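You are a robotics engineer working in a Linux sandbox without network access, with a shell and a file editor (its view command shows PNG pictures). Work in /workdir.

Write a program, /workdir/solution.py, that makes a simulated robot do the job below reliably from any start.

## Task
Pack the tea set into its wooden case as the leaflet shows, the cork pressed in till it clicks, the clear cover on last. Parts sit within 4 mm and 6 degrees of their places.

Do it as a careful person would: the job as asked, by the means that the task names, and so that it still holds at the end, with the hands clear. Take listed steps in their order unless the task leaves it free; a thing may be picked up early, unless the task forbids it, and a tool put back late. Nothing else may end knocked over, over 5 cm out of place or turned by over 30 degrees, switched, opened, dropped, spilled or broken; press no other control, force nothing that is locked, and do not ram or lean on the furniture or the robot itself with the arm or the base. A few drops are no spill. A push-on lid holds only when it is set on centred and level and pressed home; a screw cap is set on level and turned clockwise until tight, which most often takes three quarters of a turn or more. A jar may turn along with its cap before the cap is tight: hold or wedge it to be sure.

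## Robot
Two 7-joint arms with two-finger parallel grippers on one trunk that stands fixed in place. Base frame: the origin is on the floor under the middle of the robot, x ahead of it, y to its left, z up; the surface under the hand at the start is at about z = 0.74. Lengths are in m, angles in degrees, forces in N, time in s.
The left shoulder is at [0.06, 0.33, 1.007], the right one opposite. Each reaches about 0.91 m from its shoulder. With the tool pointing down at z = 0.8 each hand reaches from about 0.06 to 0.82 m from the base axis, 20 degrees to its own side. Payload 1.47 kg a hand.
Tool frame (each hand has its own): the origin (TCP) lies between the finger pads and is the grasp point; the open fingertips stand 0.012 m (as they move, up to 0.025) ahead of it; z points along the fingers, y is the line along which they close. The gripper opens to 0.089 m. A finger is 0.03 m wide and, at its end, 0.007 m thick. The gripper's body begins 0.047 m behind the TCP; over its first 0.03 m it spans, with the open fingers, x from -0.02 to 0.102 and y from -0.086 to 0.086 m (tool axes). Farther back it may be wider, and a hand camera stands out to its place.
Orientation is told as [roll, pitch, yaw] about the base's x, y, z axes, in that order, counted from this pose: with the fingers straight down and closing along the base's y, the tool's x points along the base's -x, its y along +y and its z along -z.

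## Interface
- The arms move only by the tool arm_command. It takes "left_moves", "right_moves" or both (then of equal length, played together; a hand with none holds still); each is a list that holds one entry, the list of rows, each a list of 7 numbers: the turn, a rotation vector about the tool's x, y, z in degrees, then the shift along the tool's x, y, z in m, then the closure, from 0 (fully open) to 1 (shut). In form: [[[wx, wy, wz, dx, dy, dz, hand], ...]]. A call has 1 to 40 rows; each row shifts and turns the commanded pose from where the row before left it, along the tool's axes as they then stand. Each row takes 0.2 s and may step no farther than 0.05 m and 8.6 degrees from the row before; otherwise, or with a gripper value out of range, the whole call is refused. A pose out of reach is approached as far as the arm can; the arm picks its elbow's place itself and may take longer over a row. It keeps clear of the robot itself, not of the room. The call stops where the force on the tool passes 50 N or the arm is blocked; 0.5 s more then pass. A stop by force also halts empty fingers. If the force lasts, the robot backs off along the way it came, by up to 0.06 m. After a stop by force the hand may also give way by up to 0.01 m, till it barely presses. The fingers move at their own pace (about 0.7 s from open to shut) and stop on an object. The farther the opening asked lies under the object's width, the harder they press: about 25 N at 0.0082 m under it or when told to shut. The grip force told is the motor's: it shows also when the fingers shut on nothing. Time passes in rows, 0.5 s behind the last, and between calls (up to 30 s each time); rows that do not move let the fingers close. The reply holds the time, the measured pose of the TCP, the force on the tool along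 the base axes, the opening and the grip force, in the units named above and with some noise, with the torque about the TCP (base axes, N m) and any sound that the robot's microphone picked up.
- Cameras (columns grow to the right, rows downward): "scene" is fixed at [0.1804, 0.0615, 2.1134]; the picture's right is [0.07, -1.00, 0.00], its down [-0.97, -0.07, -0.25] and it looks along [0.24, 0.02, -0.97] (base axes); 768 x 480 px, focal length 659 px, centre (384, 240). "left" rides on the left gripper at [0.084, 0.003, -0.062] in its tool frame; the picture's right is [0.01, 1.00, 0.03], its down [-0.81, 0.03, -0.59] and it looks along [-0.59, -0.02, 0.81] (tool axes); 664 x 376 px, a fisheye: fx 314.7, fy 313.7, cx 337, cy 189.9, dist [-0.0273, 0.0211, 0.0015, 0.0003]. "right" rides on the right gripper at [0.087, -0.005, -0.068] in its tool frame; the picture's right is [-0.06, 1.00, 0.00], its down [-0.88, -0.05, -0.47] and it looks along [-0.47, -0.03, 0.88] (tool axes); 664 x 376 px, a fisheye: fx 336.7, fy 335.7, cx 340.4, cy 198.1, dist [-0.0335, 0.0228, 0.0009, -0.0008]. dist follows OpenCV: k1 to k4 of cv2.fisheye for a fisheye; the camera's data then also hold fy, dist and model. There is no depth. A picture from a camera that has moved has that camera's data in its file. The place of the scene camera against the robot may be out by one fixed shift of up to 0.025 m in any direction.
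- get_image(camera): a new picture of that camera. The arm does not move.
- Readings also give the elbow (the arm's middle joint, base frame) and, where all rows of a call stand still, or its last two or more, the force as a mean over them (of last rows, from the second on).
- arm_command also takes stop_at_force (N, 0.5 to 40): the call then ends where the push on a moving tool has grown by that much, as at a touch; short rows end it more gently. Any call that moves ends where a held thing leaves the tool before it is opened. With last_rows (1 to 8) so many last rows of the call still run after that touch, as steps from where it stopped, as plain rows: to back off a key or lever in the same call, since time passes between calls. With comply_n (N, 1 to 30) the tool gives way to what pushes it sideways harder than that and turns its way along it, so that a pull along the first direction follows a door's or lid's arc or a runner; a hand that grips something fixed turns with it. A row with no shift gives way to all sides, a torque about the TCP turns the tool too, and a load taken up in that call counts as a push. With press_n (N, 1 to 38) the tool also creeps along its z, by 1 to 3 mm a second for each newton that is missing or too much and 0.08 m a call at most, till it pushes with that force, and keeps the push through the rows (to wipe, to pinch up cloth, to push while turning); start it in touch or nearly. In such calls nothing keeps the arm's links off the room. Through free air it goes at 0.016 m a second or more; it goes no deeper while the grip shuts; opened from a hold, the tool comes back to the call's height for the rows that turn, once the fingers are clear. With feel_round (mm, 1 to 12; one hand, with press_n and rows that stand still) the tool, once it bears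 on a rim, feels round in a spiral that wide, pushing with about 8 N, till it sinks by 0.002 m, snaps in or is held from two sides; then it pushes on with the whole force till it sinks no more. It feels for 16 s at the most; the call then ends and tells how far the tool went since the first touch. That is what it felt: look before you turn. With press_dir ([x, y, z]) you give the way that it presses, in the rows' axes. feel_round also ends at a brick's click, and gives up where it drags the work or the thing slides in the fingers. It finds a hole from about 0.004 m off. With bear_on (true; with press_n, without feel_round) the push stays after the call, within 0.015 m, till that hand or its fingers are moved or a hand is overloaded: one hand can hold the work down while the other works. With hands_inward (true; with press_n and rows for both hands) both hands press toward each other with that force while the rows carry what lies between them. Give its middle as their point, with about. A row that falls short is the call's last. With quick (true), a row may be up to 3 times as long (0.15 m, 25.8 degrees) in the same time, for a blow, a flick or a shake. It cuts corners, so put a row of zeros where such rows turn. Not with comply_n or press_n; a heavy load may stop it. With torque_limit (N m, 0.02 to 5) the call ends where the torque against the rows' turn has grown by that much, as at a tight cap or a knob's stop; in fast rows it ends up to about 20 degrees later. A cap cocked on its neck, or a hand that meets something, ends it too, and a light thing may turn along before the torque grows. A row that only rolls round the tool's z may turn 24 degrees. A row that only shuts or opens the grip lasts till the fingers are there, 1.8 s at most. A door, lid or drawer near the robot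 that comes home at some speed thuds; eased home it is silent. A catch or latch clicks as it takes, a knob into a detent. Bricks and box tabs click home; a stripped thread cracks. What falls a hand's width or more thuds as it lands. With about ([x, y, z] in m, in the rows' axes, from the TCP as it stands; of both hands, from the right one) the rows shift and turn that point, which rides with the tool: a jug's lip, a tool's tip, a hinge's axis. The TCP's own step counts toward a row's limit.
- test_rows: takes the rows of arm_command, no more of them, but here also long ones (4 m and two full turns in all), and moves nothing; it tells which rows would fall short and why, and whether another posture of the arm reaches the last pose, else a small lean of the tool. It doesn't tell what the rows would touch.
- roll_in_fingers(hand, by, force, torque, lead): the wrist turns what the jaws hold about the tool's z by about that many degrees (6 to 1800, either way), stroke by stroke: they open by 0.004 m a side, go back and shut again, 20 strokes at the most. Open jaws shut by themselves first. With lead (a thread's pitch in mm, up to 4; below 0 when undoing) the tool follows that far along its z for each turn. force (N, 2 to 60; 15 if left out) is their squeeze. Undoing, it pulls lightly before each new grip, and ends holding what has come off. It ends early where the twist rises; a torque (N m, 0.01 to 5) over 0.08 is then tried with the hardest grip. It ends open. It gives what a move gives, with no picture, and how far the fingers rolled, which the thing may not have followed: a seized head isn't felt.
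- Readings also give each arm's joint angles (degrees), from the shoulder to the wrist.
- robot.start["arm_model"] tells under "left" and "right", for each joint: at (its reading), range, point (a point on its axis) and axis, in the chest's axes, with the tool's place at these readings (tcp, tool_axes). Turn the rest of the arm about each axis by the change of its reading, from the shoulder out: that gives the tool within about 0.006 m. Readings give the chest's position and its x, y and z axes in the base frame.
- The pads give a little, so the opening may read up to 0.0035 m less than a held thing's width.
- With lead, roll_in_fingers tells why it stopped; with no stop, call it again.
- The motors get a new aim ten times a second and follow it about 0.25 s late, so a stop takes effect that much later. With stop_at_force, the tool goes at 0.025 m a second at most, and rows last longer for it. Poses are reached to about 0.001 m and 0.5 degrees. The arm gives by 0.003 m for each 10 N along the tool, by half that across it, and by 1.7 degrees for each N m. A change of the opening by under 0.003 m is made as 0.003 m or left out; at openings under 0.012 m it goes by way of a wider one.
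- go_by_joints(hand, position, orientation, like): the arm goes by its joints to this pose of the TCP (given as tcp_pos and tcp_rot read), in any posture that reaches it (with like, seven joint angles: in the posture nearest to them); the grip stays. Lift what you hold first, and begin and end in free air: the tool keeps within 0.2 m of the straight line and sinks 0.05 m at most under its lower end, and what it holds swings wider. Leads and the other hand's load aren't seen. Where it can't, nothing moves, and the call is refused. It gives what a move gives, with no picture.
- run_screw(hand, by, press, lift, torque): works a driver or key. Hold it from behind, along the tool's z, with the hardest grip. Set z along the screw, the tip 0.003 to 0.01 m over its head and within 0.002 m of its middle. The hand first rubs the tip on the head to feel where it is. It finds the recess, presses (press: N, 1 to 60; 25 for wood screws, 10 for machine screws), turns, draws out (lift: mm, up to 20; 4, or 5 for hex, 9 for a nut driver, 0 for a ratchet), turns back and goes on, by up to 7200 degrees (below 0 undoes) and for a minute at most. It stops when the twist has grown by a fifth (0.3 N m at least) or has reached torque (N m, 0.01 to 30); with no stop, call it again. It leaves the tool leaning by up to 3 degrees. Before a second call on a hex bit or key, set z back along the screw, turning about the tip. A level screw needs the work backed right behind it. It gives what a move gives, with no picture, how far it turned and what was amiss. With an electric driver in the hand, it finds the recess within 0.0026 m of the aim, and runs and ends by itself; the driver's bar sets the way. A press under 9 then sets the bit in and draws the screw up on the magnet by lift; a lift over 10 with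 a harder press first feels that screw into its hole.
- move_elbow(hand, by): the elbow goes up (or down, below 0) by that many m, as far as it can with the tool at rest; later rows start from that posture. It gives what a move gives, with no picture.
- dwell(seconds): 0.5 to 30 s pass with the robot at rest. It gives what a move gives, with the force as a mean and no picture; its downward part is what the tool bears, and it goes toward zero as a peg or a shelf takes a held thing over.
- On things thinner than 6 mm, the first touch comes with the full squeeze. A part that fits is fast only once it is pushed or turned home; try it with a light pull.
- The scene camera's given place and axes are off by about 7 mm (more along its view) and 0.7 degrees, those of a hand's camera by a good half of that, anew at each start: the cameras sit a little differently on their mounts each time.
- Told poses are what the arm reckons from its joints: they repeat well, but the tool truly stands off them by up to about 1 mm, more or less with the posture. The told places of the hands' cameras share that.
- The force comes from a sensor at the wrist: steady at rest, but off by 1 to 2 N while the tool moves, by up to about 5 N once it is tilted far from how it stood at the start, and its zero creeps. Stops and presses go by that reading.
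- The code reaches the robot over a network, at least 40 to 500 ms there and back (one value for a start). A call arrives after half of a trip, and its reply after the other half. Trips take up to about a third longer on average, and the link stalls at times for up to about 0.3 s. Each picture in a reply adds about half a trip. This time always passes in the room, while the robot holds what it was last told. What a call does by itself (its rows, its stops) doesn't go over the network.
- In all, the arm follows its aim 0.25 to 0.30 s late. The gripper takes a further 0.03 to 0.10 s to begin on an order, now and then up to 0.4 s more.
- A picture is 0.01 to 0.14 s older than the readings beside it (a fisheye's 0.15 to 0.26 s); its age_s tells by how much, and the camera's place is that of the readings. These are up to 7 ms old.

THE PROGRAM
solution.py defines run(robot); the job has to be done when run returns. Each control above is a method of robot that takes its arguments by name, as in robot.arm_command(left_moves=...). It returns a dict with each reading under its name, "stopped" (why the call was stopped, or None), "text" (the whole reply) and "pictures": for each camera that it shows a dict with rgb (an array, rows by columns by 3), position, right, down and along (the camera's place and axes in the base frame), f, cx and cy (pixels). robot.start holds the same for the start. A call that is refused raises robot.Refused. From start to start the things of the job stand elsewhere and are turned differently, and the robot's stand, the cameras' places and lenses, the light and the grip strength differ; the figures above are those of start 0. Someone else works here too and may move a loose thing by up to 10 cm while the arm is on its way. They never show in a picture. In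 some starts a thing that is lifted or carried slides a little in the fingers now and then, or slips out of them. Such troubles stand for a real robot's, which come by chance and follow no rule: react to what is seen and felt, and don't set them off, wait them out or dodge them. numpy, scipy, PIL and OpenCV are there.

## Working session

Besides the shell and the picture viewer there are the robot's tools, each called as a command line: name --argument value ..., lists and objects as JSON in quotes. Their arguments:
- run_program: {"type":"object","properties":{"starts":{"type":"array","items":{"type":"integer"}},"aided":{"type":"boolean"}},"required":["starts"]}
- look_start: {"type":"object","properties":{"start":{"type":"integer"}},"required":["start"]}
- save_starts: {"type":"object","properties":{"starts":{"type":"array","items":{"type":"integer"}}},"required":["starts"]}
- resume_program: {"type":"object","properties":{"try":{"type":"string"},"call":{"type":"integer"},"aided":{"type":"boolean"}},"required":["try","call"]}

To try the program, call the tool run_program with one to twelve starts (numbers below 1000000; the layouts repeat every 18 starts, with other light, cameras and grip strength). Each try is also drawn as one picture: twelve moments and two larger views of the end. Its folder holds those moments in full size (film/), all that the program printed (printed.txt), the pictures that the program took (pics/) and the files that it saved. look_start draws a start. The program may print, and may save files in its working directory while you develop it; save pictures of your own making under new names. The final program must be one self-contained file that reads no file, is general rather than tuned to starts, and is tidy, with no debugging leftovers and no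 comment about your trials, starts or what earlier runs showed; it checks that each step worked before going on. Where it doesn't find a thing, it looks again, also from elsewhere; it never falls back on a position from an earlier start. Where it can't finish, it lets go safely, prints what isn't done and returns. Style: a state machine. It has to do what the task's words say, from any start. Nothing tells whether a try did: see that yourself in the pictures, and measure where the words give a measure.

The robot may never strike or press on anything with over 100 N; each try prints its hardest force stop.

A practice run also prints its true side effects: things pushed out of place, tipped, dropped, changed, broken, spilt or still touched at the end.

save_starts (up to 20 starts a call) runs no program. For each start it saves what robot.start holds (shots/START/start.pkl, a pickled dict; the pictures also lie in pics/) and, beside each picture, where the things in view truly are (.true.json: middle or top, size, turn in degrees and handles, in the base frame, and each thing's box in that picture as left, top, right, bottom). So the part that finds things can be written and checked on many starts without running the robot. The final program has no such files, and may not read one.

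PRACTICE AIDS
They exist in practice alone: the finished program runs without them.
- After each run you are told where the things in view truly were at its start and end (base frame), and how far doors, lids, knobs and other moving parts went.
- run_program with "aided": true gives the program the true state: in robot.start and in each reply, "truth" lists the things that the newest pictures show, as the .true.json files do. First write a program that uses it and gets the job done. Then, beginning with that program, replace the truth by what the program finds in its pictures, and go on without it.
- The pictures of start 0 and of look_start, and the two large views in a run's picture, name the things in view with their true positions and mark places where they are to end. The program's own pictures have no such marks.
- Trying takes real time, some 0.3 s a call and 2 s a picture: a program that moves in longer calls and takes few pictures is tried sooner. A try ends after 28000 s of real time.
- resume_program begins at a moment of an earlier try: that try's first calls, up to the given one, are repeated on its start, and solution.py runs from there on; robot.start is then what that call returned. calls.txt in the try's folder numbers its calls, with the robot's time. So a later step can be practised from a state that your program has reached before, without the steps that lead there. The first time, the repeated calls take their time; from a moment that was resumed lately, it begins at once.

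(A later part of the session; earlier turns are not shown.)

```bash
cd /workdir; cat src/a_head.py src/b_shapes.py
```

```text
"""Packs the tea set into its wooden case, step by step as the leaflet shows.

The hand cameras are calibrated on the fingers and on the case. Parts are found by colour and
shape, then measured by fitting their outlines. A state machine (Packer) takes each part through
locate, pick, carry, set down and check, and goes back a state where a check fails.

Poses are 4 x 4 matrices in the base frame. A part's origin is the middle of its underside.
Shapes are given in mm for a case 230 mm long; the set's real scale is measured.
"""
from contextlib import suppress
from copy import copy
from dataclasses import dataclass, replace
from functools import cached_property
from itertools import chain, islice, product

import cv2
import numpy as np
from scipy.ndimage import gaussian_filter1d, grey_opening, map_coordinates
from scipy.spatial import ConvexHull
from scipy.spatial.transform import Rotation

MM = 0.001
UP = np.array([0.0, 0.0, 1.0])
FINGERS_DOWN = np.diag([-1.0, 1.0, -1.0, 1.0])


# ---------------------------------------------------------------- geometry

def pose(position=(0, 0, 0), yaw=0.0, pitch=0.0, roll=0.0):
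    matrix = np.eye(4)
    matrix[:3, :3] = Rotation.from_euler("xyz", [roll, pitch, yaw], degrees=True).as_matrix()
    matrix[:3, 3] = position
    return matrix


def motion(step):
    """The pose for a shift (m) and a rotation vector (degrees)."""
    matrix = np.eye(4)
    matrix[:3, :3] = cv2.Rodrigues(np.radians(np.asarray(step[3:6], float)))[0]
    matrix[:3, 3] = step[:3]
    return matrix


def step_between(start, goal):
    """The shift and rotation vector, in the axes of start, that lead to goal."""
    relative = inverse(start) @ goal
    return np.r_[relative[:3, 3], Rotation.from_matrix(relative[:3, :3]).as_rotvec(degrees=True)]


def inverse(matrix):
    return np.linalg.inv(matrix)


def transform(matrix, points):
    return np.asarray(points) @ matrix[:3, :3].T + matrix[:3, 3]


def shifted(matrix, shift):
    moved = matrix.copy()
    moved[:3, 3] += shift
    return moved


def raised(matrix, height):
    return shifted(matrix, UP * height)


def backed(tool, distance):
    return tool @ pose((0, 0, -distance))


def at_height(matrix, z):
    return raised(matrix, z - matrix[2, 3])


def scaled(matrix, factor):
    return matrix @ np.diag([factor, factor, factor, 1.0])


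def yaw_of(matrix):
    return np.degrees(np.arctan2(matrix[1, 0] - matrix[0, 1], matrix[0, 0] + matrix[1, 1]))


def tilt_of(matrix):
    return np.degrees(np.arccos(np.clip(matrix[2, 2], -1, 1)))


def heading_of(matrix):
    """The direction in which a tipped pose's z axis points."""
    return np.degrees(np.arctan2(matrix[1, 2], matrix[0, 2]))


def wrapped(angle, period=360.0):
    return (angle + period / 2) % period - period / 2


def length(vectors):
    return np.linalg.norm(vectors, axis=-1)


def unit(vectors):
    return vectors / (length(vectors)[..., None] + 1e-12)


def block(xs, ys, zs):
    return np.array(list(product(xs, ys, zs)), float)


def slab(half_x, half_y, bottom, top):
    return block((-half_x, half_x), (-half_y, half_y), (bottom, top))


def lathe(*profile, sides=48):
    """The corners of a round solid with the given (radius, height) profile."""
    angles = np.linspace(0, 2 * np.pi, sides, endpoint=False)
    return np.concatenate([np.c_[r * np.cos(angles), r * np.sin(angles), np.full(sides, z)]
                           for r, z in profile])


def balls(*spheres):
    """The corners of the convex solid that wraps the spheres, each given as (x, y, z, radius)."""
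    angles = np.radians(np.arange(-80, 81, 20))
    globe = lathe(*zip(np.cos(angles), np.sin(angles)), sides=16)
    return np.concatenate([centre + radius * globe for *centre, radius in spheres])


def mirrored(*solids):
    return [solid * (side, 1, 1) for solid in solids for side in (1, -1)]


def faces(solid):
    """The planes that bound a convex solid, as rows (normal, offset), negative inside."""
    return np.unique(ConvexHull(solid).equations.round(6), axis=0)


def placed_faces(planes, matrix, scale=1.0):
    normals = planes[:, :3] @ matrix[:3, :3].T
    return np.c_[normals, planes[:, 3] * scale - normals @ matrix[:3, 3]]


def clearance(points, solids):
    """How far the nearest of the points stays outside the solids (given by their faces)."""
    return min(((points @ s[:, :3].T + s[:, 3]).max(axis=1).min() for s in solids), default=1.0)


# ---------------------------------------------------------------- the parts and the gripper

@dataclass(eq=False)
class Outline:
    """Convex solids of one colour whose common silhouette is looked for.

    Without a colour, it is the near lip of a mouth: an edge with a darker inside.
    """
    colour: str
    solids: list
    where: callable = None  # tells from x, y and z which of its points are of use


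@dataclass(eq=False)
class Kind:
    name: str
    outlines: list
    bulk: list              # convex solids that block the view and the hand
    width: float = 0.0      # between the pads
    grips: tuple = ()       # (offset toward the camera, height of the fingertips, cost)
    period: int = 15        # the turn after which it looks the same
    grip_turn: int = 15     # the turn between the ways to grip it
    hover: float = 0.06     # how high over its seat (m) it is brought in
    waists: tuple = ()      # (height, width) at which it is lifted when it has fallen over, best first
    all_round: list = None  # its outlines from any side, where they differ
    opaque: list = None     # what blocks the view, where that is not its bulk
    notches: list = None    # points within its notches

    @cached_property
    def faces(self):
        return [faces(solid) for solid in self.bulk]

    @cached_property
    def screens(self):
        return self.faces if self.opaque is None else [faces(solid) for solid in self.opaque]

    @cached_property
    def corners(self):
        return np.concatenate(self.bulk)

    @cached_property
    def skin(self):
        """Points on its surface, close enough together to test for room."""
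        if self.grip_turn == 15:
            return self.corners
        return block(*(np.linspace(-half, half, int(half / 12) + 2) for half in self.halves), (0, self.height / 2))

    @cached_property
    def height(self):
        return self.corners[:, 2].max()

    @cached_property
    def halves(self):
        return self.corners[:, :2].max(axis=0)

    @cached_property
    def radius(self):
        return length(self.corners[:, :2]).max()

    @property
    def colour(self):
        return self.outlines[0].colour


def pot(name, colour, profile, mouth, fingertips):
    outlines = [Outline(colour, [lathe(*profile)], lambda x, y, z: z > 20), Outline("", [lathe(mouth)]),
                Outline("bark", [lathe(*profile)], lambda x, y, z: z < 7)]
    radii, heights = zip(*profile)
    return Kind(name, outlines, [lathe(*profile, sides=16)], 2 * max(radii), ((0, fingertips, 0),),
                waists=[(z, 2 * np.interp(min(z + 12, 39), heights, radii)) for z in (11, 23, 35)])


def divider(name, half, teeth, spine, offsets):
    """A plate whose spine (bottom, top) runs through; between its teeth (from, to) lie the notches."""
    grips = tuple((offset, fingertips, cost + extra)
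                  for offset, cost in offsets for fingertips, extra in ((11, 0), (17.5, 1)))
    plate = [np.r_[slab(half, 2.5, 0.6, 27.4), slab(half - 0.6, 2.5, 0, 28)]]
    outlines = [Outline("tan", plate, lambda x, y, z: (z > 10) | (abs(x) > half - 1)),
                Outline("tan", [slab(half, 2.5, 28, 28)])]
    notched = [slab(half, 2.5, *spine)] + [block(tooth, (-2.5, 2.5), (0.1, 27.9)) for tooth in teeth]
    notches = block([(before[1] + after[0]) / 2 for before, after in zip(teeth, teeth[1:])], (0,),
                    28 - np.mean(spine) + np.arange(-4, 5, 2))
    return Kind(name, outlines, plate, 5, grips, 180, 180, all_round=[Outline("tan", notched)], notches=notches)


def frog_figure():
    """The frog on its stump, facing -y."""
    rump, belly, eye = (0.7, 10.6, 41.3, 4.8), (2.6, 0.6, 44.7, 5.5), (3.6, -7.7, 52.7, 2.8)
    head, snout = (1.7, -7.4, 49.6, 4.5), (0, -13.7, 52.4, 2.4)
    shoulder, elbow, wrist = (5.1, -4.1, 45.2, 2.9), (10.6, -3.6, 40.9, 1.6), (10.5, -9.5, 37.6, 1.3)
    hip, knee = (3.3, 10.9, 40.4, 3.9), (11.1, 3.4, 43.6, 2.5)
    heel, toes = (9.5, 14.4, 37.7, 0.6), (15.2, 5.4, 36.9, 1.2)
    trunk = [np.concatenate(mirrored(balls(*ends))) for ends in ((rump, belly), (belly, head), (head, snout))]
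    limbs = [balls(*ends) for ends in ((shoulder, elbow), (elbow, wrist), (hip, knee), (knee, heel), (heel, toes))]
    return trunk + mirrored(balls(eye), *limbs)


FLOOR, WALL_TOP, CELL = 8.5, 31.0, 67.0
GROOVE = 6.0                # how high the dividers stand in their rest
CASE = Kind("case", [Outline("bark", [slab(114.6, 81.1, 0.4, 8.4), slab(104.7, 71.2, FLOOR, 30.6)])],
            [slab(115, 81.5, 0, FLOOR)]
            + [block((-105, 105), (64.5 * s, 71.5 * s), (FLOOR, WALL_TOP)) for s in (1, -1)]
            + [block((98 * s, 105 * s), (-71.5, 71.5), (FLOOR, WALL_TOP)) for s in (1, -1)], period=180)
LONG = divider("long divider", 97.5, ((-97.5, -37), (-30, 30), (37, 97.5)), (0, 13.5),
               ((24, 0), (50, 2), (72, 4), (82, 5), (90, 6)))
SHORT = divider("short divider", 64, ((-64, -3.5), (3.5, 64)), (14.5, 28), ((26, 0), (38, 1), (52, 4)))
DIVIDERS = (LONG, SHORT)
MUG = pot("mug", "grey", ((21, 0), (25, 2.2), (26.5, 7), (27, 14), (27.2, 30), (27.2, 44), (25.8, 46)),
          mouth=(23.2, 45.3), fingertips=31)
CADDY = pot("caddy", "red", ((18.5, 0), (22, 2.3), (23.4, 7), (23.8, 14), (24, 30), (24, 48), (22.7, 50)),
            mouth=(20, 49.3), fingertips=32)
CUP = pot("cup", "blue", ((13.3, 0), (18, 6), (22.2, 17), (24.3, 31), (24.7, 39), (23.3, 41.1)),
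          mouth=(20.8, 40.5), fingertips=30)
FROG = Kind("frog", [Outline("bark", [lathe((16.8, 1.3), (16.8, 33))], lambda x, y, z: z < 28),
                     Outline("green", frog_figure())],
            [lathe((17, 0), (17, 55), sides=16)], 33.5, ((0, 19, 0),), 360, waists=((0, 33.5), (14, 33.5), (27, 33.5)))
CORK = Kind("cork", [Outline("wood", [lathe((22.85, 8), (22.85, 21))], lambda x, y, z: z < 20.9),
                     Outline("wood", [lathe((22.85, 21))])],
            [lathe((23, 8), (23, 22), sides=16), lathe((18, 0), (18, 8), sides=16)],
            46, ((0, 10.5, 0),), waists=((13, 46), (4, 46), (23, 46)),
            all_round=[Outline("wood", [lathe((22.85, 8), (22.85, 21)), lathe((18, 0), (18, 8))]),
                       Outline("wood", [lathe((22.85, 21))]), Outline("wood", [lathe((18, 0))])])
INFUSER = Kind("infuser", [Outline("grey", [lathe((26.1, 40.6))]), Outline("", [lathe((19.3, 40.9))])],
               [lathe((26.2, 30), (26.2, 40), sides=16), lathe((17, 0), (19, 30), sides=16)],
               52.5, ((0, 31, 0),), waists=((11, 40), (26, 52.5), (40, 52.5)),
               all_round=[Outline("steel", [lathe((26.2, 31), (26.2, 40)), lathe((19.8, 0), (20, 31))]),
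                          Outline("", [lathe((19.4, 40.2))]), Outline("grey", [lathe((19.8, 0))])])
LID_BODY = [lathe((26, 8.2), (26, 11.2), (8, 16)), lathe((7, 15), (7, 24)), lathe((7, 23), (9, 26), (9, 29), (5, 31))]
LID = Kind("lid", [Outline("grey", LID_BODY)],
           [lathe((16, 0), (26, 8), (26, 11), (8, 16), sides=16), lathe((8, 16), (9, 31), sides=16)],
           17, ((0, 18, 0),), waists=((9.5, 52), (1, 52), (18, 52)),
           all_round=[Outline("bark", LID_BODY + [lathe((14, 0), (17, 3), (17, 8))]),
                      Outline("grey", [lathe((9, 28))])])
COVER_FRAME = [bar for z, side in product(((0, 3), (88, 91)), (1, -1))
               for bar in (block((107 * side, 110 * side), (-77, 77), z),
                           block((-110, 110), (74 * side, 77 * side), z))]
COVER = Kind("cover", [Outline("wood", [slab(110.2, 76.7, 88, 91)]), Outline("wood", [slab(34, 7.5, 91, 113)])],
             [slab(110.2, 76.7, 0, 91), slab(35, 7.5, 91, 113)], 16, ((0, 94, 0),), 180, 180, 0.11,
             opaque=COVER_FRAME + [slab(36, 8.5, 91, 114)])
REST_RAILS = [block((-52, 52), (groove + 4 * side, groove + 10 * side), (GROOVE, 13))
              for groove, side in product((-45, 0, 45), (1, -1))]
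REST = Kind("divider rest", [], [slab(55, 62.5, 0, GROOVE)] + REST_RAILS, period=180,
            all_round=[Outline("bark", [slab(55, 62.5, 0, GROOVE)])], opaque=[])
LEAFLET = Kind("leaflet", [], [np.r_[block((-225, 225), (-10, 200), (0,)), block((-225, 225), (175, 200), (275,))]],
               opaque=[])

FULL_OPENING = 0.0888


def fingertip(opening):
    """How far the fingertips stand ahead of the TCP: the fingers swing on links of 55 mm."""
    return np.sqrt(0.055 ** 2 - (opening / 2 - 0.009) ** 2) - 0.030


def rounded_plate(half, radius, ys, end):
    angles = np.linspace(0, np.pi / 2, 5)
    edge = [(half - radius * (1 - np.cos(a)), end - radius * (1 - np.sin(a))) for a in angles] + [(half, -40)]
    return np.array([(side * x, y, z) for x, z in edge for side in (1, -1) for y in ys])


# One finger, in mm from the middle of its tip's inner edge.
FINGER = [rounded_plate(15.7, 4.8, (2.15, 6.9), 0), rounded_plate(15.0, 4.1, (0, 2.15), -1.7),
          block((-10, 10), (6.9, 13.9), (-40, -14.3))]
KNUCKLE = np.r_[block((-20, 20), (1, 16), (-31,)), block((-20, 20), (-25, 44), (-62, -90))]
CAMERA_BODY = block((0.02, 0.06, 0.112), (-0.025, 0, 0.025), (-0.045, -0.09))
WRIST = lathe((0.04, -0.11), (0.045, -0.18), (0.05, -0.25), sides=8)


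def both_fingers(solids, opening):
    """Solids of one finger, for both fingers in the tool frame."""
    root = np.array([0, opening / 2, fingertip(opening)])
    return [(solid * MM + root) * (1, side, 1) for side in (1, -1) for solid in solids]


def hand_points(opening):
    """Points on the surface of the gripper in the tool frame, to test for room."""
    across = np.linspace(-1, 1, 9)
    finger = [block(15.5 * across, (0, 3.5, 7), (0, -7, -14, -24)), block(10 * across, (10.5, 14), (-13, -22, -31)),
              block(20 * across[::2], (18,), (-33,)), block(20 * across[::2], (31,), (-48,)),
              block(20 * across[::2], (44,), (-60, -90))]
    return np.concatenate(both_fingers(finger, opening) + [CAMERA_BODY, WRIST])


@dataclass(eq=False)
class Thing:
    kind: Kind
    pose: np.ndarray
    mm: float               # the length of one of its shape's millimetres
    home: np.ndarray = None  # where it stood when the fingers first went for it

    @property
    def position(self):
        return self.pose[:3, 3]

    @property
    def upright(self):
        return tilt_of(self.pose) < 0.01

    def points(self, points):
        return transform(self.pose, np.asarray(points, float) * self.mm)

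    def bare(self):
        """The thing with its whole silhouette as its only outline; inner edges shift with the light."""
        return replace(self, kind=replace(self.kind, outlines=[replace(self.kind.outlines[0], where=None)]))

    def middle(self):
        return self.points((0, 0, self.kind.height / 2))

    def laid(self, position, heading, tilt):
        """Its pose when it rests, tipped that way, on a level surface at the position."""
        turned = pose(position, heading, tilt) @ pose(-UP * self.kind.height / 2 * self.mm)
        return raised(turned, position[2] - transform(turned, self.kind.corners * self.mm)[:, 2].min())

    def all_round(self):
        """The thing with the outlines that hold from any side."""
        return replace(self, kind=replace(self.kind, outlines=self.kind.all_round or self.kind.outlines))

    def solids(self):
        return [placed_faces(planes, self.pose, self.mm) for planes in self.kind.faces]

    def screens(self):
        return [placed_faces(planes, self.pose, self.mm) for planes in self.kind.screens]
```

```bash
cd /workdir; cat src/g_plan.py; sed -n 1,330p src/h_pack.py
```

```text
# ---------------------------------------------------------------- choosing a grasp

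MEETING_POINT = (0.42, 0.0, 1.0)    # where one hand holds a part out to the other


@dataclass
class Grasp:
    hand: Hand
    hold: np.ndarray        # the tool's pose in the part's frame
    held: np.ndarray        # the part's pose in the tool frame, where the tool may lean to be in reach
    width: float            # of the part between the pads
    opening: float          # for taking it
    cost: float
    spin: float = 0.0       # the turn of the part on its place, one under which it looks the same
    spot: np.ndarray = None  # where the part is brought, if not to its seat
    then: "Grasp" = None    # how the other hand takes the part over

    @property
    def loose(self):
        """The opening for letting go."""
        return max(self.width + 6 * MM, 13 * MM)


def solids_near(things, position, reach=0.2):
    near = [thing for thing in things if length((thing.position - position)[:2]) < reach + thing.kind.radius * thing.mm]
    table = [table_solid(thing) for thing in things if thing.kind is CASE]
    return [solid for thing in near for solid in thing.solids()] + table


def as_gripped(tool, place, hold):
    """A thing's pose in the tool frame once the pads have squared it up between them."""
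    relative = inverse(tool) @ place @ hold
    pitch = np.degrees(np.arctan2(relative[0, 2], relative[2, 2]))
    return pose(relative[:3, 3] * (1, 0, 1), pitch=pitch) @ inverse(hold)


def strain(hand, tool, opening, solids):
    """The cost of a pose, for little room round the gripper and for an awkward arm."""
    room = clearance(transform(tool, hand_points(opening)), solids) / MM
    roll, distance = abs(hand.roll_for(tool)), hand.bearing(tool[:3, 3])[1]
    most = 166 - max(0, tilt_of(tool @ FINGERS_DOWN) - 20) / 4
    if roll > most or room < -1:
        return np.inf
    return 12 * np.exp(-room / 1.5) + np.exp(-room / 10) + (roll / most) ** 12 + 2 * (distance / 0.72) ** 8


def packing_grips(thing):
    """The grips with which a thing can be packed, as (the fingertips' place in its frame, width, cost)."""
    kind = thing.kind
    for (offset, fingertips, cost), turn in product(kind.grips, range(0, 360, kind.grip_turn)):
        yield pose(yaw=turn) @ pose((-offset * thing.mm, 0, fingertips * thing.mm)), kind.width * thing.mm, cost


def lifting_grips(thing, by_ends=False):
    """The grips from above on a thing that has fallen over.

    A divider is taken by its edges. The others are taken across their axis, or at need by their ends.
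    """
    kind, mm = thing.kind, thing.mm
    if kind in DIVIDERS:
        offsets = (21, 48, kind.halves[0] - 10, kind.halves[0])
        face, half = -90 * np.sign(thing.pose[2, 1]), kind.height / 2 * mm
        for offset, end, skew, turn in product(offsets, (1, -1), (0, 12, -12, 24, -24), (0, 180)):
            deeper = pose(-UP * half * np.sin(np.radians(abs(skew))), turn)
            yield pose((end * offset * mm, 0, half), roll=face + skew) @ deeper, 2 * half, offset / 20 + abs(skew) / 3
        return
    turns = range(0, 360, 180 if tilt_of(thing.pose) < 168 else 45)
    ways = [(height, width, turn, 3 * rank) for rank, (height, width) in enumerate(kind.waists) for turn in turns]
    if by_ends and abs(tilt_of(thing.pose) - 90) < 25:
        ways += [(kind.height / 2, kind.height, turn, 10) for turn in (90, -90)]
    for (height, width, turn, cost), (over, extra) in product(ways, ((-4, 0), (4, 4), (10, 8))):
        place = pose(thing.points(height * UP) + over * MM * UP, heading_of(thing.pose) + turn)
        yield inverse(thing.pose) @ place, width * mm, cost + extra


def takes(hands, thing, grips, others):
    """The grasps that take a thing by one of the grips, cheapest first."""
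    solids, grasps = solids_near(others, thing.position), []
    plays = ((8, 0),) if thing.kind in DIVIDERS else ((12, 0), (6, 2))
    for hand, (place, width, cost), (play, extra) in product(hands, grips, plays):
        hold, opening = backed(place @ FINGERS_DOWN, fingertip(width)), width + play * MM
        tool, lean = hand.eased(thing.pose @ hold)
        askew = abs(step_between(thing.pose @ hold, tool)[3])
        if lean <= 20 and askew <= 6:
            cost += extra + strain(hand, tool, opening, solids) + 0.3 * lean + askew
            grasps.append(Grasp(hand, hold, as_gripped(tool, thing.pose, hold), width, opening, cost))
    return sorted((grasp for grasp in grasps if np.isfinite(grasp.cost)), key=lambda grasp: grasp.cost)


def plan_grasp(hands, thing, goal, others, limit=np.inf):
    """The cheapest grasp with which one hand takes the thing and sets it at the goal, if any."""
    solids, best = solids_near(others, goal[:3, 3]), None
    for grasp in takes(hands, thing, packing_grips(thing), others):
        hand = grasp.hand
        if grasp.cost >= limit:
            break
        for spin in range(0, 360, thing.kind.period):
            tool = goal @ pose(yaw=spin) @ inverse(grasp.held)
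            if min(hand.slack(tool) + hand.slack(raised(tool, thing.kind.hover))) >= 0:
                swing = abs(hand.roll_for(tool) - hand.roll_for(thing.pose @ grasp.hold))
                total = grasp.cost + strain(hand, tool, grasp.loose, solids) + swing / 300
                if total < limit:
                    best, limit = replace(grasp, spin=spin, cost=total), total
    return best


def gripper(tool, opening):
    """A hand as a thing that blocks the view and the way of the other."""
    return Thing(Kind("gripper", [], both_fingers(FINGER + [KNUCKLE], opening) + [CAMERA_BODY]), tool, 1.0)


def plan_handover(hands, thing, goal, others):
    """The cheapest grasp that lifts a fallen thing and holds it out to the other hand, if any.

    Where they meet, both hands lean by the same angle, each to its own side.
    """
    best, limit = None, np.inf
    for grasp, yaw in product(takes(hands, thing, lifting_grips(thing), others)[:8], (0, 25, -25)):
        giver, takers = grasp.hand, [hand for hand in hands if hand is not grasp.hand]
        x, y, _ = grasp.hold[:3, :3] @ (0.01, 0, -1)
        offered = (pose(MEETING_POINT, yaw + 90 * np.sign(giver.shoulder[1]), -tilt_of(grasp.hold @ FINGERS_DOWN) / 2)
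                   @ pose(yaw=-np.degrees(np.arctan2(y, x))))
        tool = offered @ grasp.hold
        cost = grasp.cost + strain(giver, tool, grasp.opening, []) + abs(giver.roll_for(tool)) / 60 + abs(yaw) / 50
        then = cost < limit and plan_grasp(takers, replace(thing, pose=offered), goal,
                                           others + [gripper(tool, grasp.opening)], limit - cost)
        if then:
            best, limit = replace(grasp, spot=offered, then=then), cost + then.cost
    return best


def plan_shift(hands, thing, spots, others):
    """The cheapest grasp that moves a fallen thing, as it lies, to a free spot and turns it crosswise, if any."""
    centred = pose(yaw=-heading_of(thing.pose)) @ shifted(thing.pose, -thing.middle())
    lying = raised(centred, -transform(centred, thing.kind.corners * thing.mm)[:, 2].min())
    for grasp, spot, heading in product(takes(hands, thing, lifting_grips(thing, True), others), spots, (90, -90)):
        goal = pose(spot[:3, 3], heading) @ lying
        tool, solids = goal @ inverse(grasp.held), solids_near(others, spot[:3, 3])
        if min(grasp.hand.slack(tool)) >= 0 and strain(grasp.hand, tool, grasp.opening, solids) < 4:
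            return replace(grasp, spot=goal)
    return None


def lookout(hand, worker, part, others):
    """A pose from which the hand's camera sees the face of the part that the worker holds."""
    solids = solids_near(others, part.position, 0.35)
    hull = [faces(transform(worker.tool, hand_points(worker.opening)))]
    inward = -np.sign(hand.shoulder[1])
    ways = []
    for apart, past in product(range(55, 170, 5), (0, 20, -20)):
        direction = worker.bearing(part.position)[0] + inward * apart
        position = transform(pose(part.position, direction), (-0.22, 0, 0.11))
        tool = pose(position, direction + past, -22) @ FINGERS_DOWN
        body = transform(tool, hand_points(FULL_OPENING))
        if (min(hand.slack(tool)) > 0.01 and abs(hand.roll_for(tool)) < 158
                and clearance(body, solids) > 0.025 and clearance(body, hull) > 0.05):
            unseen = hidden((tool @ hand.mount)[:3, 3], part.points(part.kind.skin) - 0.03 * UP, solids).mean()
            edge_on = np.cos(np.radians(direction - yaw_of(part.pose))) ** 4
            swing = abs(hand.roll_for(tool) - hand.roll)
            ways.append((unseen + 2 * edge_on + (45 / apart) ** 4 + abs(past) / 200 + swing / 1500, tool))
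    if not ways:
        raise Trouble("the other hand finds no place to watch from")
    return min(ways, key=lambda way: way[0])[1]


# ---------------------------------------------------------------- the state machine

@dataclass(eq=False)
class Step:
    kind: Kind
    seat: tuple             # in the case, seen from its label: x to the right, y to the back
    yaw: float = 0.0
    on: Kind = None         # the part that it is centred on
    entry: float = 0.0      # how far above its seat it can first touch something
    thing: Thing = None     # the part that was put there
    done: bool = False
    attempts: int = 0


def leaflet_steps():
    back, front = CELL / 2, -CELL / 2
    return [Step(LONG, (0, 0, FLOOR), entry=23),
            *(Step(SHORT, (side * CELL / 2, 0, FLOOR), 90, entry=28) for side in (1, -1)),
            Step(CADDY, (CELL, back, FLOOR)), Step(FROG, (0, back, FLOOR)), Step(MUG, (-CELL, back, FLOOR)),
            Step(CORK, (CELL, back, 52.5), on=CADDY, entry=8), Step(INFUSER, (-CELL, back, 24), on=MUG, entry=30),
            Step(LID, (-CELL, back, 58), on=INFUSER, entry=8),
            *(Step(CUP, (column * CELL, front, FLOOR)) for column in (0, 1, -1)),
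            Step(COVER, (0, 0, FLOOR), entry=23)]


class Packer:
    """Each state is a method that returns the next state, or raises Trouble to go to recover."""

    TABLE_GUESS, SURVEY_HEIGHT, HOVER = 0.74, 1.0, 0.06
    MOST_ATTEMPTS, MOST_SETBACKS, MOST_SURVEYS = 6, 16, 4
    NUDGES = (0, 0, 0.7, -0.7, 1.3, -1.3, 2, -2)    # mm to the side, for each try at a seat

    def __init__(self, robot):
        self.robot = robot
        self.hands = [Hand(robot, side) for side in ("left", "right")]
        self.steps = leaflet_steps()
        self.things, self.views = [], []
        self.case = self.table = None
        self.hand = self.watcher = None
        self.watcher_offset = np.zeros(3)
        self.step = self.part = self.grasp = None
        self.giver = None       # the grasp of a hand that holds the part out to the other
        self.origin = None      # where the part was taken from
        self.gripped = None     # its pose in the tool frame when it was taken, or when it had last slid
        self.reviewed = False
        self.surveys = self.tries = self.setbacks = 0

    def run(self):
        state = self.survey
        while state:
            note("state", state.__name__, self.part.kind.name if self.part else "")
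            try:
                state = state()
            except (Trouble, self.robot.Refused) as trouble:
                note("TROUBLE", state.__name__, trouble)
                print(f"Setback in {state.__name__}: {trouble}.")
                self.setbacks += 1
                state = None if state == self.finish else self.recover
        missing = [step.kind.name for step in self.steps if not step.done]
        print("Not done: " + ", ".join(missing) + "." if missing else "The tea set is packed.")

    # ---- helpers

    @property
    def others(self):
        return [thing for thing in self.things if thing is not self.part]

    @property
    def packed(self):
        return [step.thing for step in self.steps if step.thing]

    @property
    def seating(self):
        """Whether the part is on its way to its seat."""
        return self.grasp.spot is None

    def missing(self):
        kinds = [step.kind for step in leaflet_steps()]
        for thing in self.things:
            if thing.kind in kinds:
                kinds.remove(thing.kind)
        return kinds

    def use(self, hand):
        for other in self.hands:
            if other is not hand:
                other.park()
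        if hand.twist > 60 and hand.held is None:
            hand.park()
        self.hand, self.watcher = hand, None

    def look_from(self, x, y, pitch):
        hand = self.hand
        direction, distance = hand.bearing(np.array([x, y]))
        distance = np.clip(distance, 0.3, 0.62 - 0.004 * pitch)
        position = hand.position_at(direction, distance, self.SURVEY_HEIGHT)
        hand.travel(hand.facing(position, pitch), self.SURVEY_HEIGHT)
        hand.play([hand.aim])
        return hand.look()

    def look_at(self, position):
        return [self.look_from(position[0], position[1] + aside, 10) for aside in (0.07, -0.07)]

    def move_over(self, goal):
        """Travels to the goal, as low as the things on the way allow."""
        hand, table = self.hand, self.case.position[2]
        points = hand_points(hand.opening)[::3]
        if hand.held is not None:
            points = np.r_[points, transform(scaled(hand.held, self.part.mm), self.part.kind.skin)]
        solids = [solid for thing in (self.things if hand.held is None else self.others) for solid in thing.solids()]
        lean = max(tilt_of(tool @ FINGERS_DOWN) for tool in (hand.aim, goal))
        for z in np.arange(table + 0.08 + min(lean, 90) * 2 * MM, table + 0.3, 0.01):
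            swept = np.concatenate([transform(tool, points) for tool in hand.arc(goal, z)])
            if swept[:, 2].min() > table + 0.066 and clearance(swept, solids) > 0.02:
                break
        hand.travel(goal, max(z, min(goal[2, 3], hand.aim[2, 3])))

    def seat_of(self, step):
        return self.case.pose @ pose(np.array(step.seat) * self.case.mm, step.yaw)

    def riders(self, step):
        """The parts that have been put on top of the step's part."""
        return [other.thing for other in self.steps
                if other.thing and other.seat[:2] == step.seat[:2] and other.seat[2] > step.seat[2]]

    def misfit(self, step):
        """How far the step's part is from its seat, as a share of what is allowed."""
        miss = step_between(self.seat_of(step), step.thing.pose)
        turn = abs(wrapped(miss[5], step.kind.period)) * (step.kind.period > 15)
        return max(length(miss[:2]) / (4 * MM), turn / 6)

    def place(self, spot):
        """The spot, or else the seat, drawn a little toward the part that is under it."""
        seat = self.seat_of(self.step)
        for below in self.packed:
            if below.kind is self.step.on:
                seat[:2, 3] += 0.4 * (below.position - seat[:3, 3])[:2]
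        return seat if spot is None else spot

    def plan(self, part, spot, limit=np.inf):
        if tilt_of(part.pose) > 60:
            return None
        grasp = plan_grasp(self.hands, part, self.place(spot), self.others, limit)
        return grasp and replace(grasp, spot=spot)

    def free_spots(self):
        """A few poses on the table, near both arms, where there is room for the part."""
        part = self.part
        solids = [solid for thing in self.others for solid in thing.solids()]
        yaws = (0,) if part.kind.grip_turn == 15 else range(0, 180, 30)
        spots = [self.case.pose @ pose(shift, yaw) for yaw in yaws
                 for shift in block(np.arange(-0.3, 0.31, 0.02), np.arange(-0.26, 0.2, 0.02), (0,))]
        spots.sort(key=lambda spot: max(hand.bearing(spot[:3, 3])[1] for hand in self.hands))

        def free(spot):
            foot = transform(spot, 0.6 * part.mm * part.kind.corners)[:, :2]
            on_table = (foot @ self.table[:, :2].T + self.table[:, 2]).max() < 0
            room = 0.015 if part.kind is COVER else 0.035
            return on_table and clearance(transform(spot, part.mm * part.kind.skin), solids) > room

        return list(islice(filter(free, spots), 4))

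    def goal(self):
        """Where the part is to end."""
        return self.place(self.grasp.spot) @ pose(yaw=self.grasp.spin)

    def put_pose(self, height=0.0):
        """The tool's pose with the part at a height over its goal. Round parts are nudged along the pads."""
        tool = raised(self.goal(), height) @ inverse(self.hand.held)
        aside = tool[:3, 0 if self.part.kind.grip_turn == 15 else 1]
        return shifted(tool, self.NUDGES[self.tries] * MM * unit(aside * (1, 1, 0)))

    def above_place(self):
        return self.hand.tool[2, 3] - self.put_pose()[2, 3]

    def move_case(self, place):
        """Takes note of the case's new place; what is packed in it goes along."""
        change = standing(place, self.case.position[2]) @ inverse(self.case.pose)
        for thing in [self.case] + self.packed:
            thing.pose = change @ thing.pose

    def follow_case(self, view):
        """Measures the case anew. Tells whether it is still about where it was."""
        place, found = measure(self.case, [view], self.things, (3, 3, 0.2, 0.03, 0.03, 0.7))
        if found.support > 0.8 and found.count > 60:
            self.move_case(place)
        note("target case", np.round(found.x * np.r_[[1000] * 3, 1, 1, 1], 1), round(found.support, 2), found.count)
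        return found.support > 0.45

    def side_view(self):
        view = self.watcher.look()
        view.tool = shifted(view.tool, self.watcher_offset)
        return view

    def sight(self):
        """Measures the part's seat, and how the part sits in the fingers. Tells whether the seat is there."""
        part, hand, view = self.part, self.hand, self.hand.look()
        part.pose = view.tool @ self.gripped
        if self.seating:
            if not self.follow_case(view):
                return False
            for below in [thing for thing in self.packed if thing.kind is self.step.on]:
                place, found = measure(below, [view], self.things, (2, 2, 0.2, 0, 0, 0))
                if found.support > 0.75 and found.count > 25:
                    below.pose = standing(place, below.position[2])
                note("target", below.kind.name, np.round(found.x[:3] * 1000, 1), round(found.support, 2), found.count)
        if self.riders(self.step):
            return True
        others, stages = self.others, [([view], (2, 0.3, 1, 0.1, 3, 0.2))]
        if self.watcher:
            side = self.watcher.look()
            self.watcher_offset = arm_offset(side, view, part)
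            side.tool = shifted(side.tool, self.watcher_offset)
            others.append(gripper(view.tool, view.opening))
            stages = [([side], (3, 0, 3, 0, 4, 0)), ([view, side], (1, 0.3, 0.5, 0.1, 0.5, 0.2))]
        for views, spread in stages:
            shape = part.bare() if self.watcher or part.kind is CORK else part
            place, found = measure_held(shape, views, others, spread, view.tool)
            if found.support > GOOD_FIT:
                part.pose, hand.held = place, inverse(view.tool) @ place
            note("held", np.round(found.x * np.r_[[1000] * 3, 1, 1, 1], 1), round(found.support, 2), found.count)
        slide = step_between(self.gripped, hand.held)
        if self.watcher or length(slide[:3]) > 3 * MM or length(slide[3:]) > 4:
            self.gripped = hand.held
        return True

    # ---- states

    def survey(self):
        """Looks over the whole table with both hands, from other places each time."""
        self.views = views = []
        ahead, aside, _ = transform(pose(yaw=130 * self.surveys), (0.07 * bool(self.surveys), 0, 0))
        self.surveys += 1
        for hand in self.hands:
            self.use(hand)
            outward = np.sign(hand.shoulder[1])
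            for x, y, pitch, opening in ((0.40, 0.22, 10, 1), (0.47, 0.35, 20, 0.02), (0.60, 0.30, 5, 1),
                                         (0.57, 0.06, 0, 1), (0.45, 0.04, 20, 0.02)):
                hand.set_opening(opening, wait=False)
                views.append(self.look_from(x + ahead, 0.12 + outward * (y + aside), pitch))
            if not self.things:
                calibrate_on_fingers(hand, blended([view for view in views if view.hand is hand]))
        return self.take_stock if self.things else self.calibrate

    def calibrate(self):
        views = self.views
        case = find_case(views, self.TABLE_GUESS)
        for hand in reversed(self.hands):
            self.use(hand)
            hand.set_opening(0.06, wait=False)
            direction, distance = hand.bearing(case.position)
            position = hand.position_at(direction, min(distance, 0.68), case.position[2] + 0.17)
            for turn in (-40, -160, -280):
                hand.travel(pose(position, direction + turn) @ FINGERS_DOWN, position[2] + 0.02)
                views.append(hand.look())
        learn_colour("table", case.points(lathe((150, 0), (175, 0), (200, 0))), views)
        learn_colour("brown", case.points(lathe((20, FLOOR), (40, FLOOR))), views)
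        blends = {hand: blended([view for view in views if view.hand is hand]) for hand in self.hands}
        found = calibrate_on_case(case, views, blends)
        note("case", round(found.support, 2), round(case.mm / MM, 3))
        if found.support < 0.6:
            raise Trouble("the case does not show clearly")
        self.case, self.things = case, [case] + find_leaflet(views, case)
        return self.take_stock

    def take_stock(self):
        case, views = self.case, self.views
        found = find_parts(self.missing(), Chart(views, case.position, (0.4, 0.65), 2.5 * MM), case, self.things)
        self.things += found
        dividers = [thing for thing in found if thing.kind in DIVIDERS]
        if len(dividers) > 1:
            middle = np.mean([thing.position for thing in dividers], axis=0)
            rest = Thing(REST, pose((*middle[:2], case.position[2]), yaw_of(dividers[0].pose)), case.mm)
            self.things.append(replace(rest, pose=find_rest(rest, views, self.things)))
        if not self.step:
            self.table = faces(np.concatenate([thing.points(thing.kind.corners)[:, :2] for thing in self.things]))
        for thing in found:
            if thing.kind is CADDY:
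                learn_colour("red", thing.points(lathe((21, 45))), views)
            if thing.kind is LONG:
                learn_colour("tan", thing.points(block(range(-90, 91, 5), (0,), (24,))), views)
        note("found", len(self.things), hands={h.side: (h.mount, h.white, h.palette) for h in self.hands})
        return self.survey if self.missing() and self.surveys < 3 else self.choose

    def choose(self):
        """Picks the part and the grasp for the first step that is not done."""
        self.step = step = next((step for step in self.steps if not step.done), None)
        if not step or step.attempts >= self.MOST_ATTEMPTS or self.surveys > self.MOST_SURVEYS:
            return self.finish
        loose = [thing for thing in self.things if thing.kind is step.kind and thing not in self.packed]
        parts = [step.thing] if step.thing else [thing for thing in loose if thing.home is not None] or loose
        if not parts:
            return self.survey
        spot = None
        if step.kind is COVER and not self.reviewed:
            if parts[0].upright and not overlap(parts[0], self.case):
                return self.review
            spot = parts[0].home
        step.attempts += 1
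        plans = []
        for self.part in parts:
            grasp = self.plan(self.part, spot)
            plans.append((grasp.cost if grasp else np.inf, self.part, grasp))
        cost, self.part, self.grasp = min(plans, key=lambda plan: plan[0])
        note("plan", self.part.kind.name, round(cost, 1))
        return self.approach if cost < 12 else self.choose_stopover

    def choose_stopover(self):
        """Looks for a free spot on the table from which the part is easier to pack."""
        limit = self.grasp.cost if self.grasp else np.inf
        for spot in self.free_spots():
            first = self.plan(self.part, spot, limit)
            second = first and self.plan(replace(self.part, pose=spot), None, limit - first.cost)
            if second:
                self.grasp, limit = first, first.cost + second.cost
        note("stopover", limit, self.grasp and not self.seating)
        return self.approach if self.grasp else self.choose_handover

    def choose_handover(self):
        """Plans how one hand lifts a part that has fallen over, and the other takes it from there.

        Where it lies badly for that, it is first laid on a free spot.
        """
        part, spots = self.part, self.free_spots()
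        if tilt_of(part.pose) > 45:
            for spot in [None] + spots[:2]:
                self.grasp = plan_handover(self.hands, part, self.place(spot), self.others)
                if self.grasp:
                    self.grasp.then.spot = spot
                    return self.approach
```

```bash
cd /workdir; sed -n 330,640p src/h_pack.py; cat dev/hooks.py | head -60
```

```text
                    return self.approach
            self.grasp = plan_shift(self.hands, part, spots, self.others)
        if not self.grasp:
            raise Trouble(f"no hand can bring the {part.kind.name} to its place")
        return self.approach

    def approach(self):
        self.use(self.grasp.hand)
        self.hand.set_opening(self.grasp.opening, wait=False)
        self.move_over(backed(self.part.pose @ self.grasp.hold, self.HOVER))
        return self.locate

    def locate(self):
        """Measures the part from above, and again from just over it in case it was being moved."""
        part, hand, hold = self.part, self.hand, self.grasp.hold
        top = -transform(inverse(hold), part.kind.corners * part.mm)[:, 2].min()
        least, steady = (GOOD_FIT, 2 * MM) if part.upright else (FAIR_FIT, 4 * MM)
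        for within in (8 * MM, steady):
            views, expected = [hand.look()], part.pose
            if part.kind is FROG and part.upright:
                part.pose = facing_pose(part, views, self.others)
            place, found = measure_at_rest(part, views, self.others)
            moved = length((place - expected)[:3, 3])
            if found.support < least or moved > within:
                note("LOST", round(found.support, 2), found.count, round(moved / MM, 1))
                raise Trouble(f"the {part.kind.name} is not where it was")
            part.pose = place
            note("locate", round(found.support, 2), found.count, round(moved / MM, 1))
            if abs(yaw_of(inverse(expected) @ place)) > 8:
                return self.choose
            hand.go(hand.eased(backed(place @ hold, top + 0.026 + within))[0])
        return self.pick

    def search(self):
        """Looks for a part that someone has moved on the table."""
        part = self.part
        self.hand.set_opening(FULL_OPENING, wait=False)
        chart = Chart(self.look_at(part.position), part.position, (0.22, 0.22), 2.5 * MM)
        found = find_parts([part.kind], chart, self.case, self.others)
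        note("SEARCH", len(found))
        if not found or length(found[0].position - part.position) > 0.14:
            return self.search_fallen
        part.pose = found[0].pose
        return self.choose

    def search_fallen(self):
        """Looks from three sides for a part that may lie anywhere and any way up."""
        part, hand = self.part, self.hand
        hand.set_opening(FULL_OPENING, wait=False)
        position = np.r_[part.middle()[:2], self.case.position[2] + part.kind.height * part.mm + 0.13]
        solids, views = solids_near(self.others, position), []
        for roll in sorted((-120, 0, 120), reverse=bool(hand.roll > 0)):
            tool = pose(position, hand.bearing(position)[0] + roll - 180) @ FINGERS_DOWN
            free = clearance(transform(tool, hand_points(FULL_OPENING)), solids) > 0.02
            self.move_over(tool if free else at_height(tool, self.SURVEY_HEIGHT))
            views.append(hand.look())
        self.follow_case(views[-1])
        for thing in self.others:
            if thing.kind is REST and length((thing.position - position)[:2]) < 0.15:
                thing.pose = find_rest(thing, views, self.others)
        self.step.thing = None
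        guesses = [guess for guess in (self.seat_of(self.step), part.home) if guess is not None]
        place = find_fallen(part.kind, Chart(views, position, (0.2, 0.2), 3 * MM), self.case, self.others, guesses)
        note("FALLEN", place is not None, round(find_fallen.fits[0][0], 2))
        if place is None:
            self.things, self.part = self.others, None
            return self.survey
        part.pose = place
        note("check fallen")
        return self.choose

    def search_case(self):
        """Looks for the case after someone has moved it."""
        case = self.case
        self.use(self.hand)
        views = self.look_at(case.position)
        guess = find_case(views, case.position[2]).pose
        self.move_case(pose(guess[:3, 3], yaw_of(case.pose) + wrapped(yaw_of(inverse(case.pose) @ guess), 180)))
        place, found = measure(case, views, self.things, (6, 6, 0, 0, 0, 3))
        self.move_case(place)
        self.step.attempts += 1
        note("CASE SEARCH", found.support)
        if found.support < GOOD_FIT or self.step.attempts > self.MOST_ATTEMPTS:
            raise Trouble("the case does not show clearly")
        return self.carry

    def pick(self):
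        """Grips the part and lifts it. Beside a fallen one, the fingers first feel for what it lies on."""
        part, hand, grasp = self.part, self.hand, self.grasp
        goal = hand.eased(part.pose @ grasp.hold)[0]
        if part.home is None:
            part.home = part.pose
        if hand.feel(backed(goal, 2 * MM if grasp.then else 0), 6, 5 * MM):
            raise Trouble(f"the fingers met something at the {part.kind.name}")
        if grasp.then and hand.feel(backed(goal, -5 * MM), 3, 0.6 * MM):
            hand.go(backed(hand.aim, MM))
        hand.set_opening(0)
        note("grip", round(hand.opening / part.mm, 1), hand.force)
        if hand.opening < 2 * MM or abs(hand.opening - grasp.width) > 4.5 * MM:
            raise Trouble(f"the fingers missed the {part.kind.name}")
        self.gripped = hand.held = as_gripped(hand.tool, part.pose, grasp.hold)
        hand.clicked = False
        if self.giver:
            giver, self.giver = self.giver, None
            giver.hand.let_go(giver.opening, 2 * self.HOVER)
            self.origin = part.home
            self.use(hand)
            return self.carry
        self.origin, self.step.thing, self.reviewed = part.pose, None, False
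        hand.go(hand.eased(raised(hand.aim, 0.03))[0], shift=0.01)
        return self.offer if grasp.then else self.carry

    def offer(self):
        """Holds a fallen part out to the other hand, which takes it the right way up."""
        giver, part = self.hand, self.part
        giver.travel(self.grasp.spot @ inverse(giver.held), self.SURVEY_HEIGHT)
        part.pose = giver.tool @ giver.held
        self.giver, self.grasp = self.grasp, self.grasp.then
        self.hand = hand = self.grasp.hand
        hand.set_opening(self.grasp.opening, wait=False)
        hand.travel(backed(part.pose @ self.grasp.hold, 2.5 * self.HOVER), hand.aim[2, 3])
        hand.go(backed(part.pose @ self.grasp.hold, self.HOVER))
        return self.pick

    def carry(self):
        hand, part = self.hand, self.part
        self.tries = 0
        self.move_over(self.put_pose(part.kind.hover))
        part.pose = hand.tool @ hand.held
        if self.seating and part.kind in DIVIDERS:
            self.watcher = next(other for other in self.hands if other is not hand)
            self.watcher.set_opening(FULL_OPENING, wait=False)
            self.watcher.travel(lookout(self.watcher, hand, part, self.others), self.SURVEY_HEIGHT - 0.04)
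        return self.aim

    def aim(self):
        hand = self.hand
        if tilt_of(self.goal()) < 45 and not self.sight():
            return self.search_case
        if not self.seating:
            hand.go(hand.eased(self.put_pose(0.035))[0])
            return self.lower
        if self.part.kind is not COVER:
            hand.go(self.put_pose(max(self.step.entry, 28 * (not self.step.on)) * self.case.mm + 0.007))
            self.sight()
        if self.watcher:
            return self.hook_in
        hand.go(self.put_pose(self.above_place() - 2 * MM))
        return self.lower

    def back_off(self):
        note("BLOCKED", round(self.above_place() / MM, 1))
        self.hand.go(raised(self.hand.aim, self.part.kind.hover - self.above_place()), shift=0.008)
        if self.tries + 1 == len(self.NUDGES):
            raise Trouble(f"the {self.part.kind.name} does not go in")
        self.tries += 1
        return self.aim

    def hook_in(self):
        """Dips the divider's near end into its slot and draws it up to the wall, so the far end clears.

        Where an end meets a rib, it is tried a little to either side. Lengths are in mm.
        """
        hand, mm = self.hand, self.case.mm
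        half = self.part.kind.halves[0] * mm
        sense = np.sign(hand.held[0, 0])
        corner = hand.held @ pose((sense * half, 0, 0), 90 - 90 * sense)

        def reach(along, near_aside, height, far_aside, far_rise, pace):
            swing, slope = np.degrees(np.array((far_aside, far_rise)) * MM / (2 * half))
            goal = (self.put_pose((WALL_TOP - FLOOR) * mm) @ corner
                    @ pose(np.array((along, near_aside, height)) * MM, swing, slope) @ inverse(corner))
            return not note_hook(hand.feel(goal, 2, pace * MM), goal, hand)

        for near in (0, 0.8, -0.8):
            if reach(-1, near, 2, 0, 7, pace=2) and reach(-1, near, -4.5, 0, 7, pace=0.6):
                for along, far in ((1.5, 0), (2, 1.1), (2.5, -1.1)):
                    reach(along, near, -4.5, far, 7, pace=1)
                    if reach(along, near, -7, far, 0, pace=0.35):
                        return self.lower
                break
        return self.back_off

    def lower(self):
        """Feels for the seat. A part that has slid in the fingers meets it early, on every try."""
        hand = self.hand
        entry = self.step.entry * self.case.mm * self.seating
        touched = False
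        for height, shift in ((entry + 3 * MM, 3 * MM), (entry - 6 * MM, MM), (3 * MM, 2 * MM), (-4 * MM, 0.8 * MM)):
            if not touched and -5 * MM < height < self.above_place():
                touched = hand.feel(at_height(hand.aim, self.put_pose(height)[2, 3]), 4, shift)
                note("lower", touched, np.round(step_between(self.put_pose(), hand.tool) * np.r_[[1000] * 3, 1, 1, 1], 1), hand.force)
        leeway = 4 if entry else 10 if self.tries < 2 else 21
        return self.back_off if self.above_place() > leeway * MM else self.release

    def release(self):
        self.part.pose = self.goal()
        for rider in self.riders(self.step):
            rider.pose = shifted(rider.pose, self.part.position - self.origin[:3, 3])
        self.hand.let_go(self.grasp.loose, self.HOVER)
        return self.check

    def check(self):
        """Measures where the part came to stand. One that is too far off is taken up again."""
        step, part, views = self.step, self.part, [self.hand.look()]
        if self.seating:
            self.follow_case(views[0])
        if self.watcher:
            views.append(self.side_view())
        part.pose = self.goal()
        place, found = measure_at_rest(part, views, self.others)
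        if found.support < GOOD_FIT:
            raise Trouble(f"the {part.kind.name} does not stand where it was put")
        part.pose = place
        note("check", np.round(found.x * np.r_[[1000] * 3, 1, 1, 1], 1), round(found.support, 2), found.count)
        if self.seating:
            step.thing = part
            guided = part.kind in DIVIDERS or part.kind is COVER
            if self.misfit(step) < (0.85 if guided or step.attempts > 2 else 0.55):
                if part.kind is CORK:
                    return self.press
                step.done = True
            else:
                note("MISFIT", self.misfit(step))
        return self.choose

    def press(self):
        """Pushes the cork home with the shut fingers, until it is heard to click."""
        hand, cork = self.hand, self.part
        top = pose(cork.points((0, 0, CORK.height)), yaw_of(hand.aim @ FINGERS_DOWN)) @ FINGERS_DOWN
        over = hand.eased(raised(top, fingertip(0) + 8 * MM))[0]
        hand.set_opening(0)
        hand.go(over, shift=0.02)
        if not hand.feel(raised(over, -15 * MM), 4, 2 * MM):
            raise Trouble("the cork is not under the fingers")
        hand.push(40)
        note("pushed", np.round(hand.tool[:3, 3] / MM, 1), hand.force, hand.clicked)
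        hand.go(hand.eased(raised(over, 0.04))[0], shift=0.01)
        if hand.clicked:
            self.step.done, cork.pose = True, raised(cork.pose, -1.5 * MM)
        return self.choose

    def review(self):
        """Before the cover goes on, checks that everything still sits in its place."""
        self.part = None
        self.use(min(self.hands, key=lambda hand: hand.bearing(self.case.position)[1] - 0.2 * (hand is self.hand)))
        self.hand.set_opening(FULL_OPENING, wait=False)
        views = []
        for x in (-50, 50):
            self.move_over(self.hand.facing(self.case.points((x, 10, 160))))
            views.append(self.hand.look())
        self.follow_case(views[-1])
        cork = next(thing for thing in self.packed if thing.kind is CORK)
        for step in reversed(self.steps[:-1]):
            place, found = measure_at_rest(step.thing, views, self.things)
            if step.kind is CADDY:
                step.thing.pose = standing(cork.pose, step.thing.position[2])
            elif found.support > GOOD_FIT and found.count > 15:
                step.thing.pose = place
            present = found.support > 0.3 or bool(self.riders(step))
            step.done = present and (step.kind in (CORK, INFUSER) or self.misfit(step) < 0.9)
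            note("review", step.kind.name, round(found.support, 2), found.count, round(self.misfit(step), 2), "" if step.done else "UNDONE")
        self.reviewed = True
        return self.choose

    def recover(self):
        """After a setback: puts back what the hand holds, or draws back and looks again."""
        if self.giver:
            taker, self.grasp, self.hand, self.giver = self.grasp, self.giver, self.giver.hand, None
            taker.hand.let_go(taker.opening, 2 * self.HOVER)
        hand, part = self.hand, self.part
        if self.setbacks > self.MOST_SETBACKS or self.surveys > self.MOST_SURVEYS:
            return self.finish
        if not part:
            return self.survey
        if hand.held is not None:
            self.use(hand)
            self.grasp = replace(self.grasp, spot=self.origin, spin=0)
            return self.carry
        shut = hand.closure == 1
        if shut:
            part.pose = pose((*hand.tool[:2, 3], self.case.position[2]))
        try:
            hand.let_go(hand.opening + 12 * MM * shut, self.HOVER)
        except Trouble:
            hand.park()
        self.use(hand)
        return self.search if part.home is None and part.upright else self.search_fallen

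    def finish(self):
        hand = self.hand
        if hand.held is not None:
            hand.held = None
            hand.feel(at_height(hand.aim, self.case.position[2]), 4, 3 * MM)
            hand.let_go(self.grasp.loose, self.HOVER)
        self.use(hand)
        hand.park()


def run(robot):
    Packer(robot).run()


# ---- development hooks (not part of the final program)
import pickle as _pk, sys as _sys, time as _time, traceback as _tb
_LOG = []; _CAP = 700
class _Spy:
    def __init__(self, robot):
        self._r = robot; self.start = robot.start; self.Refused = robot.Refused; self.truth = robot.start.get('truth'); self.n = 0
    def __getattr__(self, name):
        f = getattr(self._r, name)
        def call(**kw):
            if self.n > _CAP: raise RuntimeError('call cap')
            r = f(**kw); self.n += 1
            st = [x.name for x in _tb.extract_stack()[:-1]]
            st = st[len(st) - st[::-1].index('run'):]
            e = {k: v for k, v in r.items() if k not in ('pictures',)}
            e.update(call=name, n=self.n, stack=st, kw={k: (v if 'moves' not in k else len(v[0])) for k, v in kw.items()}, cpu=_time.process_time())
            if r.get('pictures'): e['pics'] = {c: {k: v for k, v in p.items() if k != 'rgb'} for c, p in r['pictures'].items()}
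            h = _sys._getframe(1).f_locals.get('self')
            if hasattr(h, 'side'): e['aim'] = h.aim.copy(); e['side'] = h.side
            if 'truth' in r: self.truth = r['truth']
            if name != 'get_image': e.pop('truth', None)
            _LOG.append(e)
            return r
        return call
def note(*a, **k):
    p = _sys._getframe(1).f_locals.get('self')
    if hasattr(p, 'things'):
        k['world'] = [(t.kind.name, t.pose.copy(), t.mm) for t in p.things]; k['part'] = p.things.index(p.part) if p.part in p.things else None
    if 'things' in k: k['things'] = [(t.kind.name, t.pose.copy(), t.mm) for t in k['things']]
    _LOG.append({'call': 'note', 'text': ' '.join(str(x) for x in a), **k})
def note_hook(touched, goal, hand):
    note('hook', bool(touched), np.round(step_between(goal, hand.tool) * np.r_[[1000] * 3, 1, 1, 1], 1), hand.force); return touched
_run = run
def run(robot):
    np.set_printoptions(suppress=True, precision=4, linewidth=200)
    try:
        _run(_Spy(robot))
    except Exception:
        x = _sys.exc_info(); print('EXC', repr(x[1]), [(f.name, f.lineno) for f in _tb.extract_tb(x[2])[3:]])
    finally:
        s = {k: v for k, v in robot.start.items() if k != 'pictures'}
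        s['pics'] = {c: {k: v for k, v in p.items() if k != 'rgb'} for c, p in robot.start['pictures'].items()}
        _pk.dump((s, _LOG), open('log.pkl', 'wb'))
```

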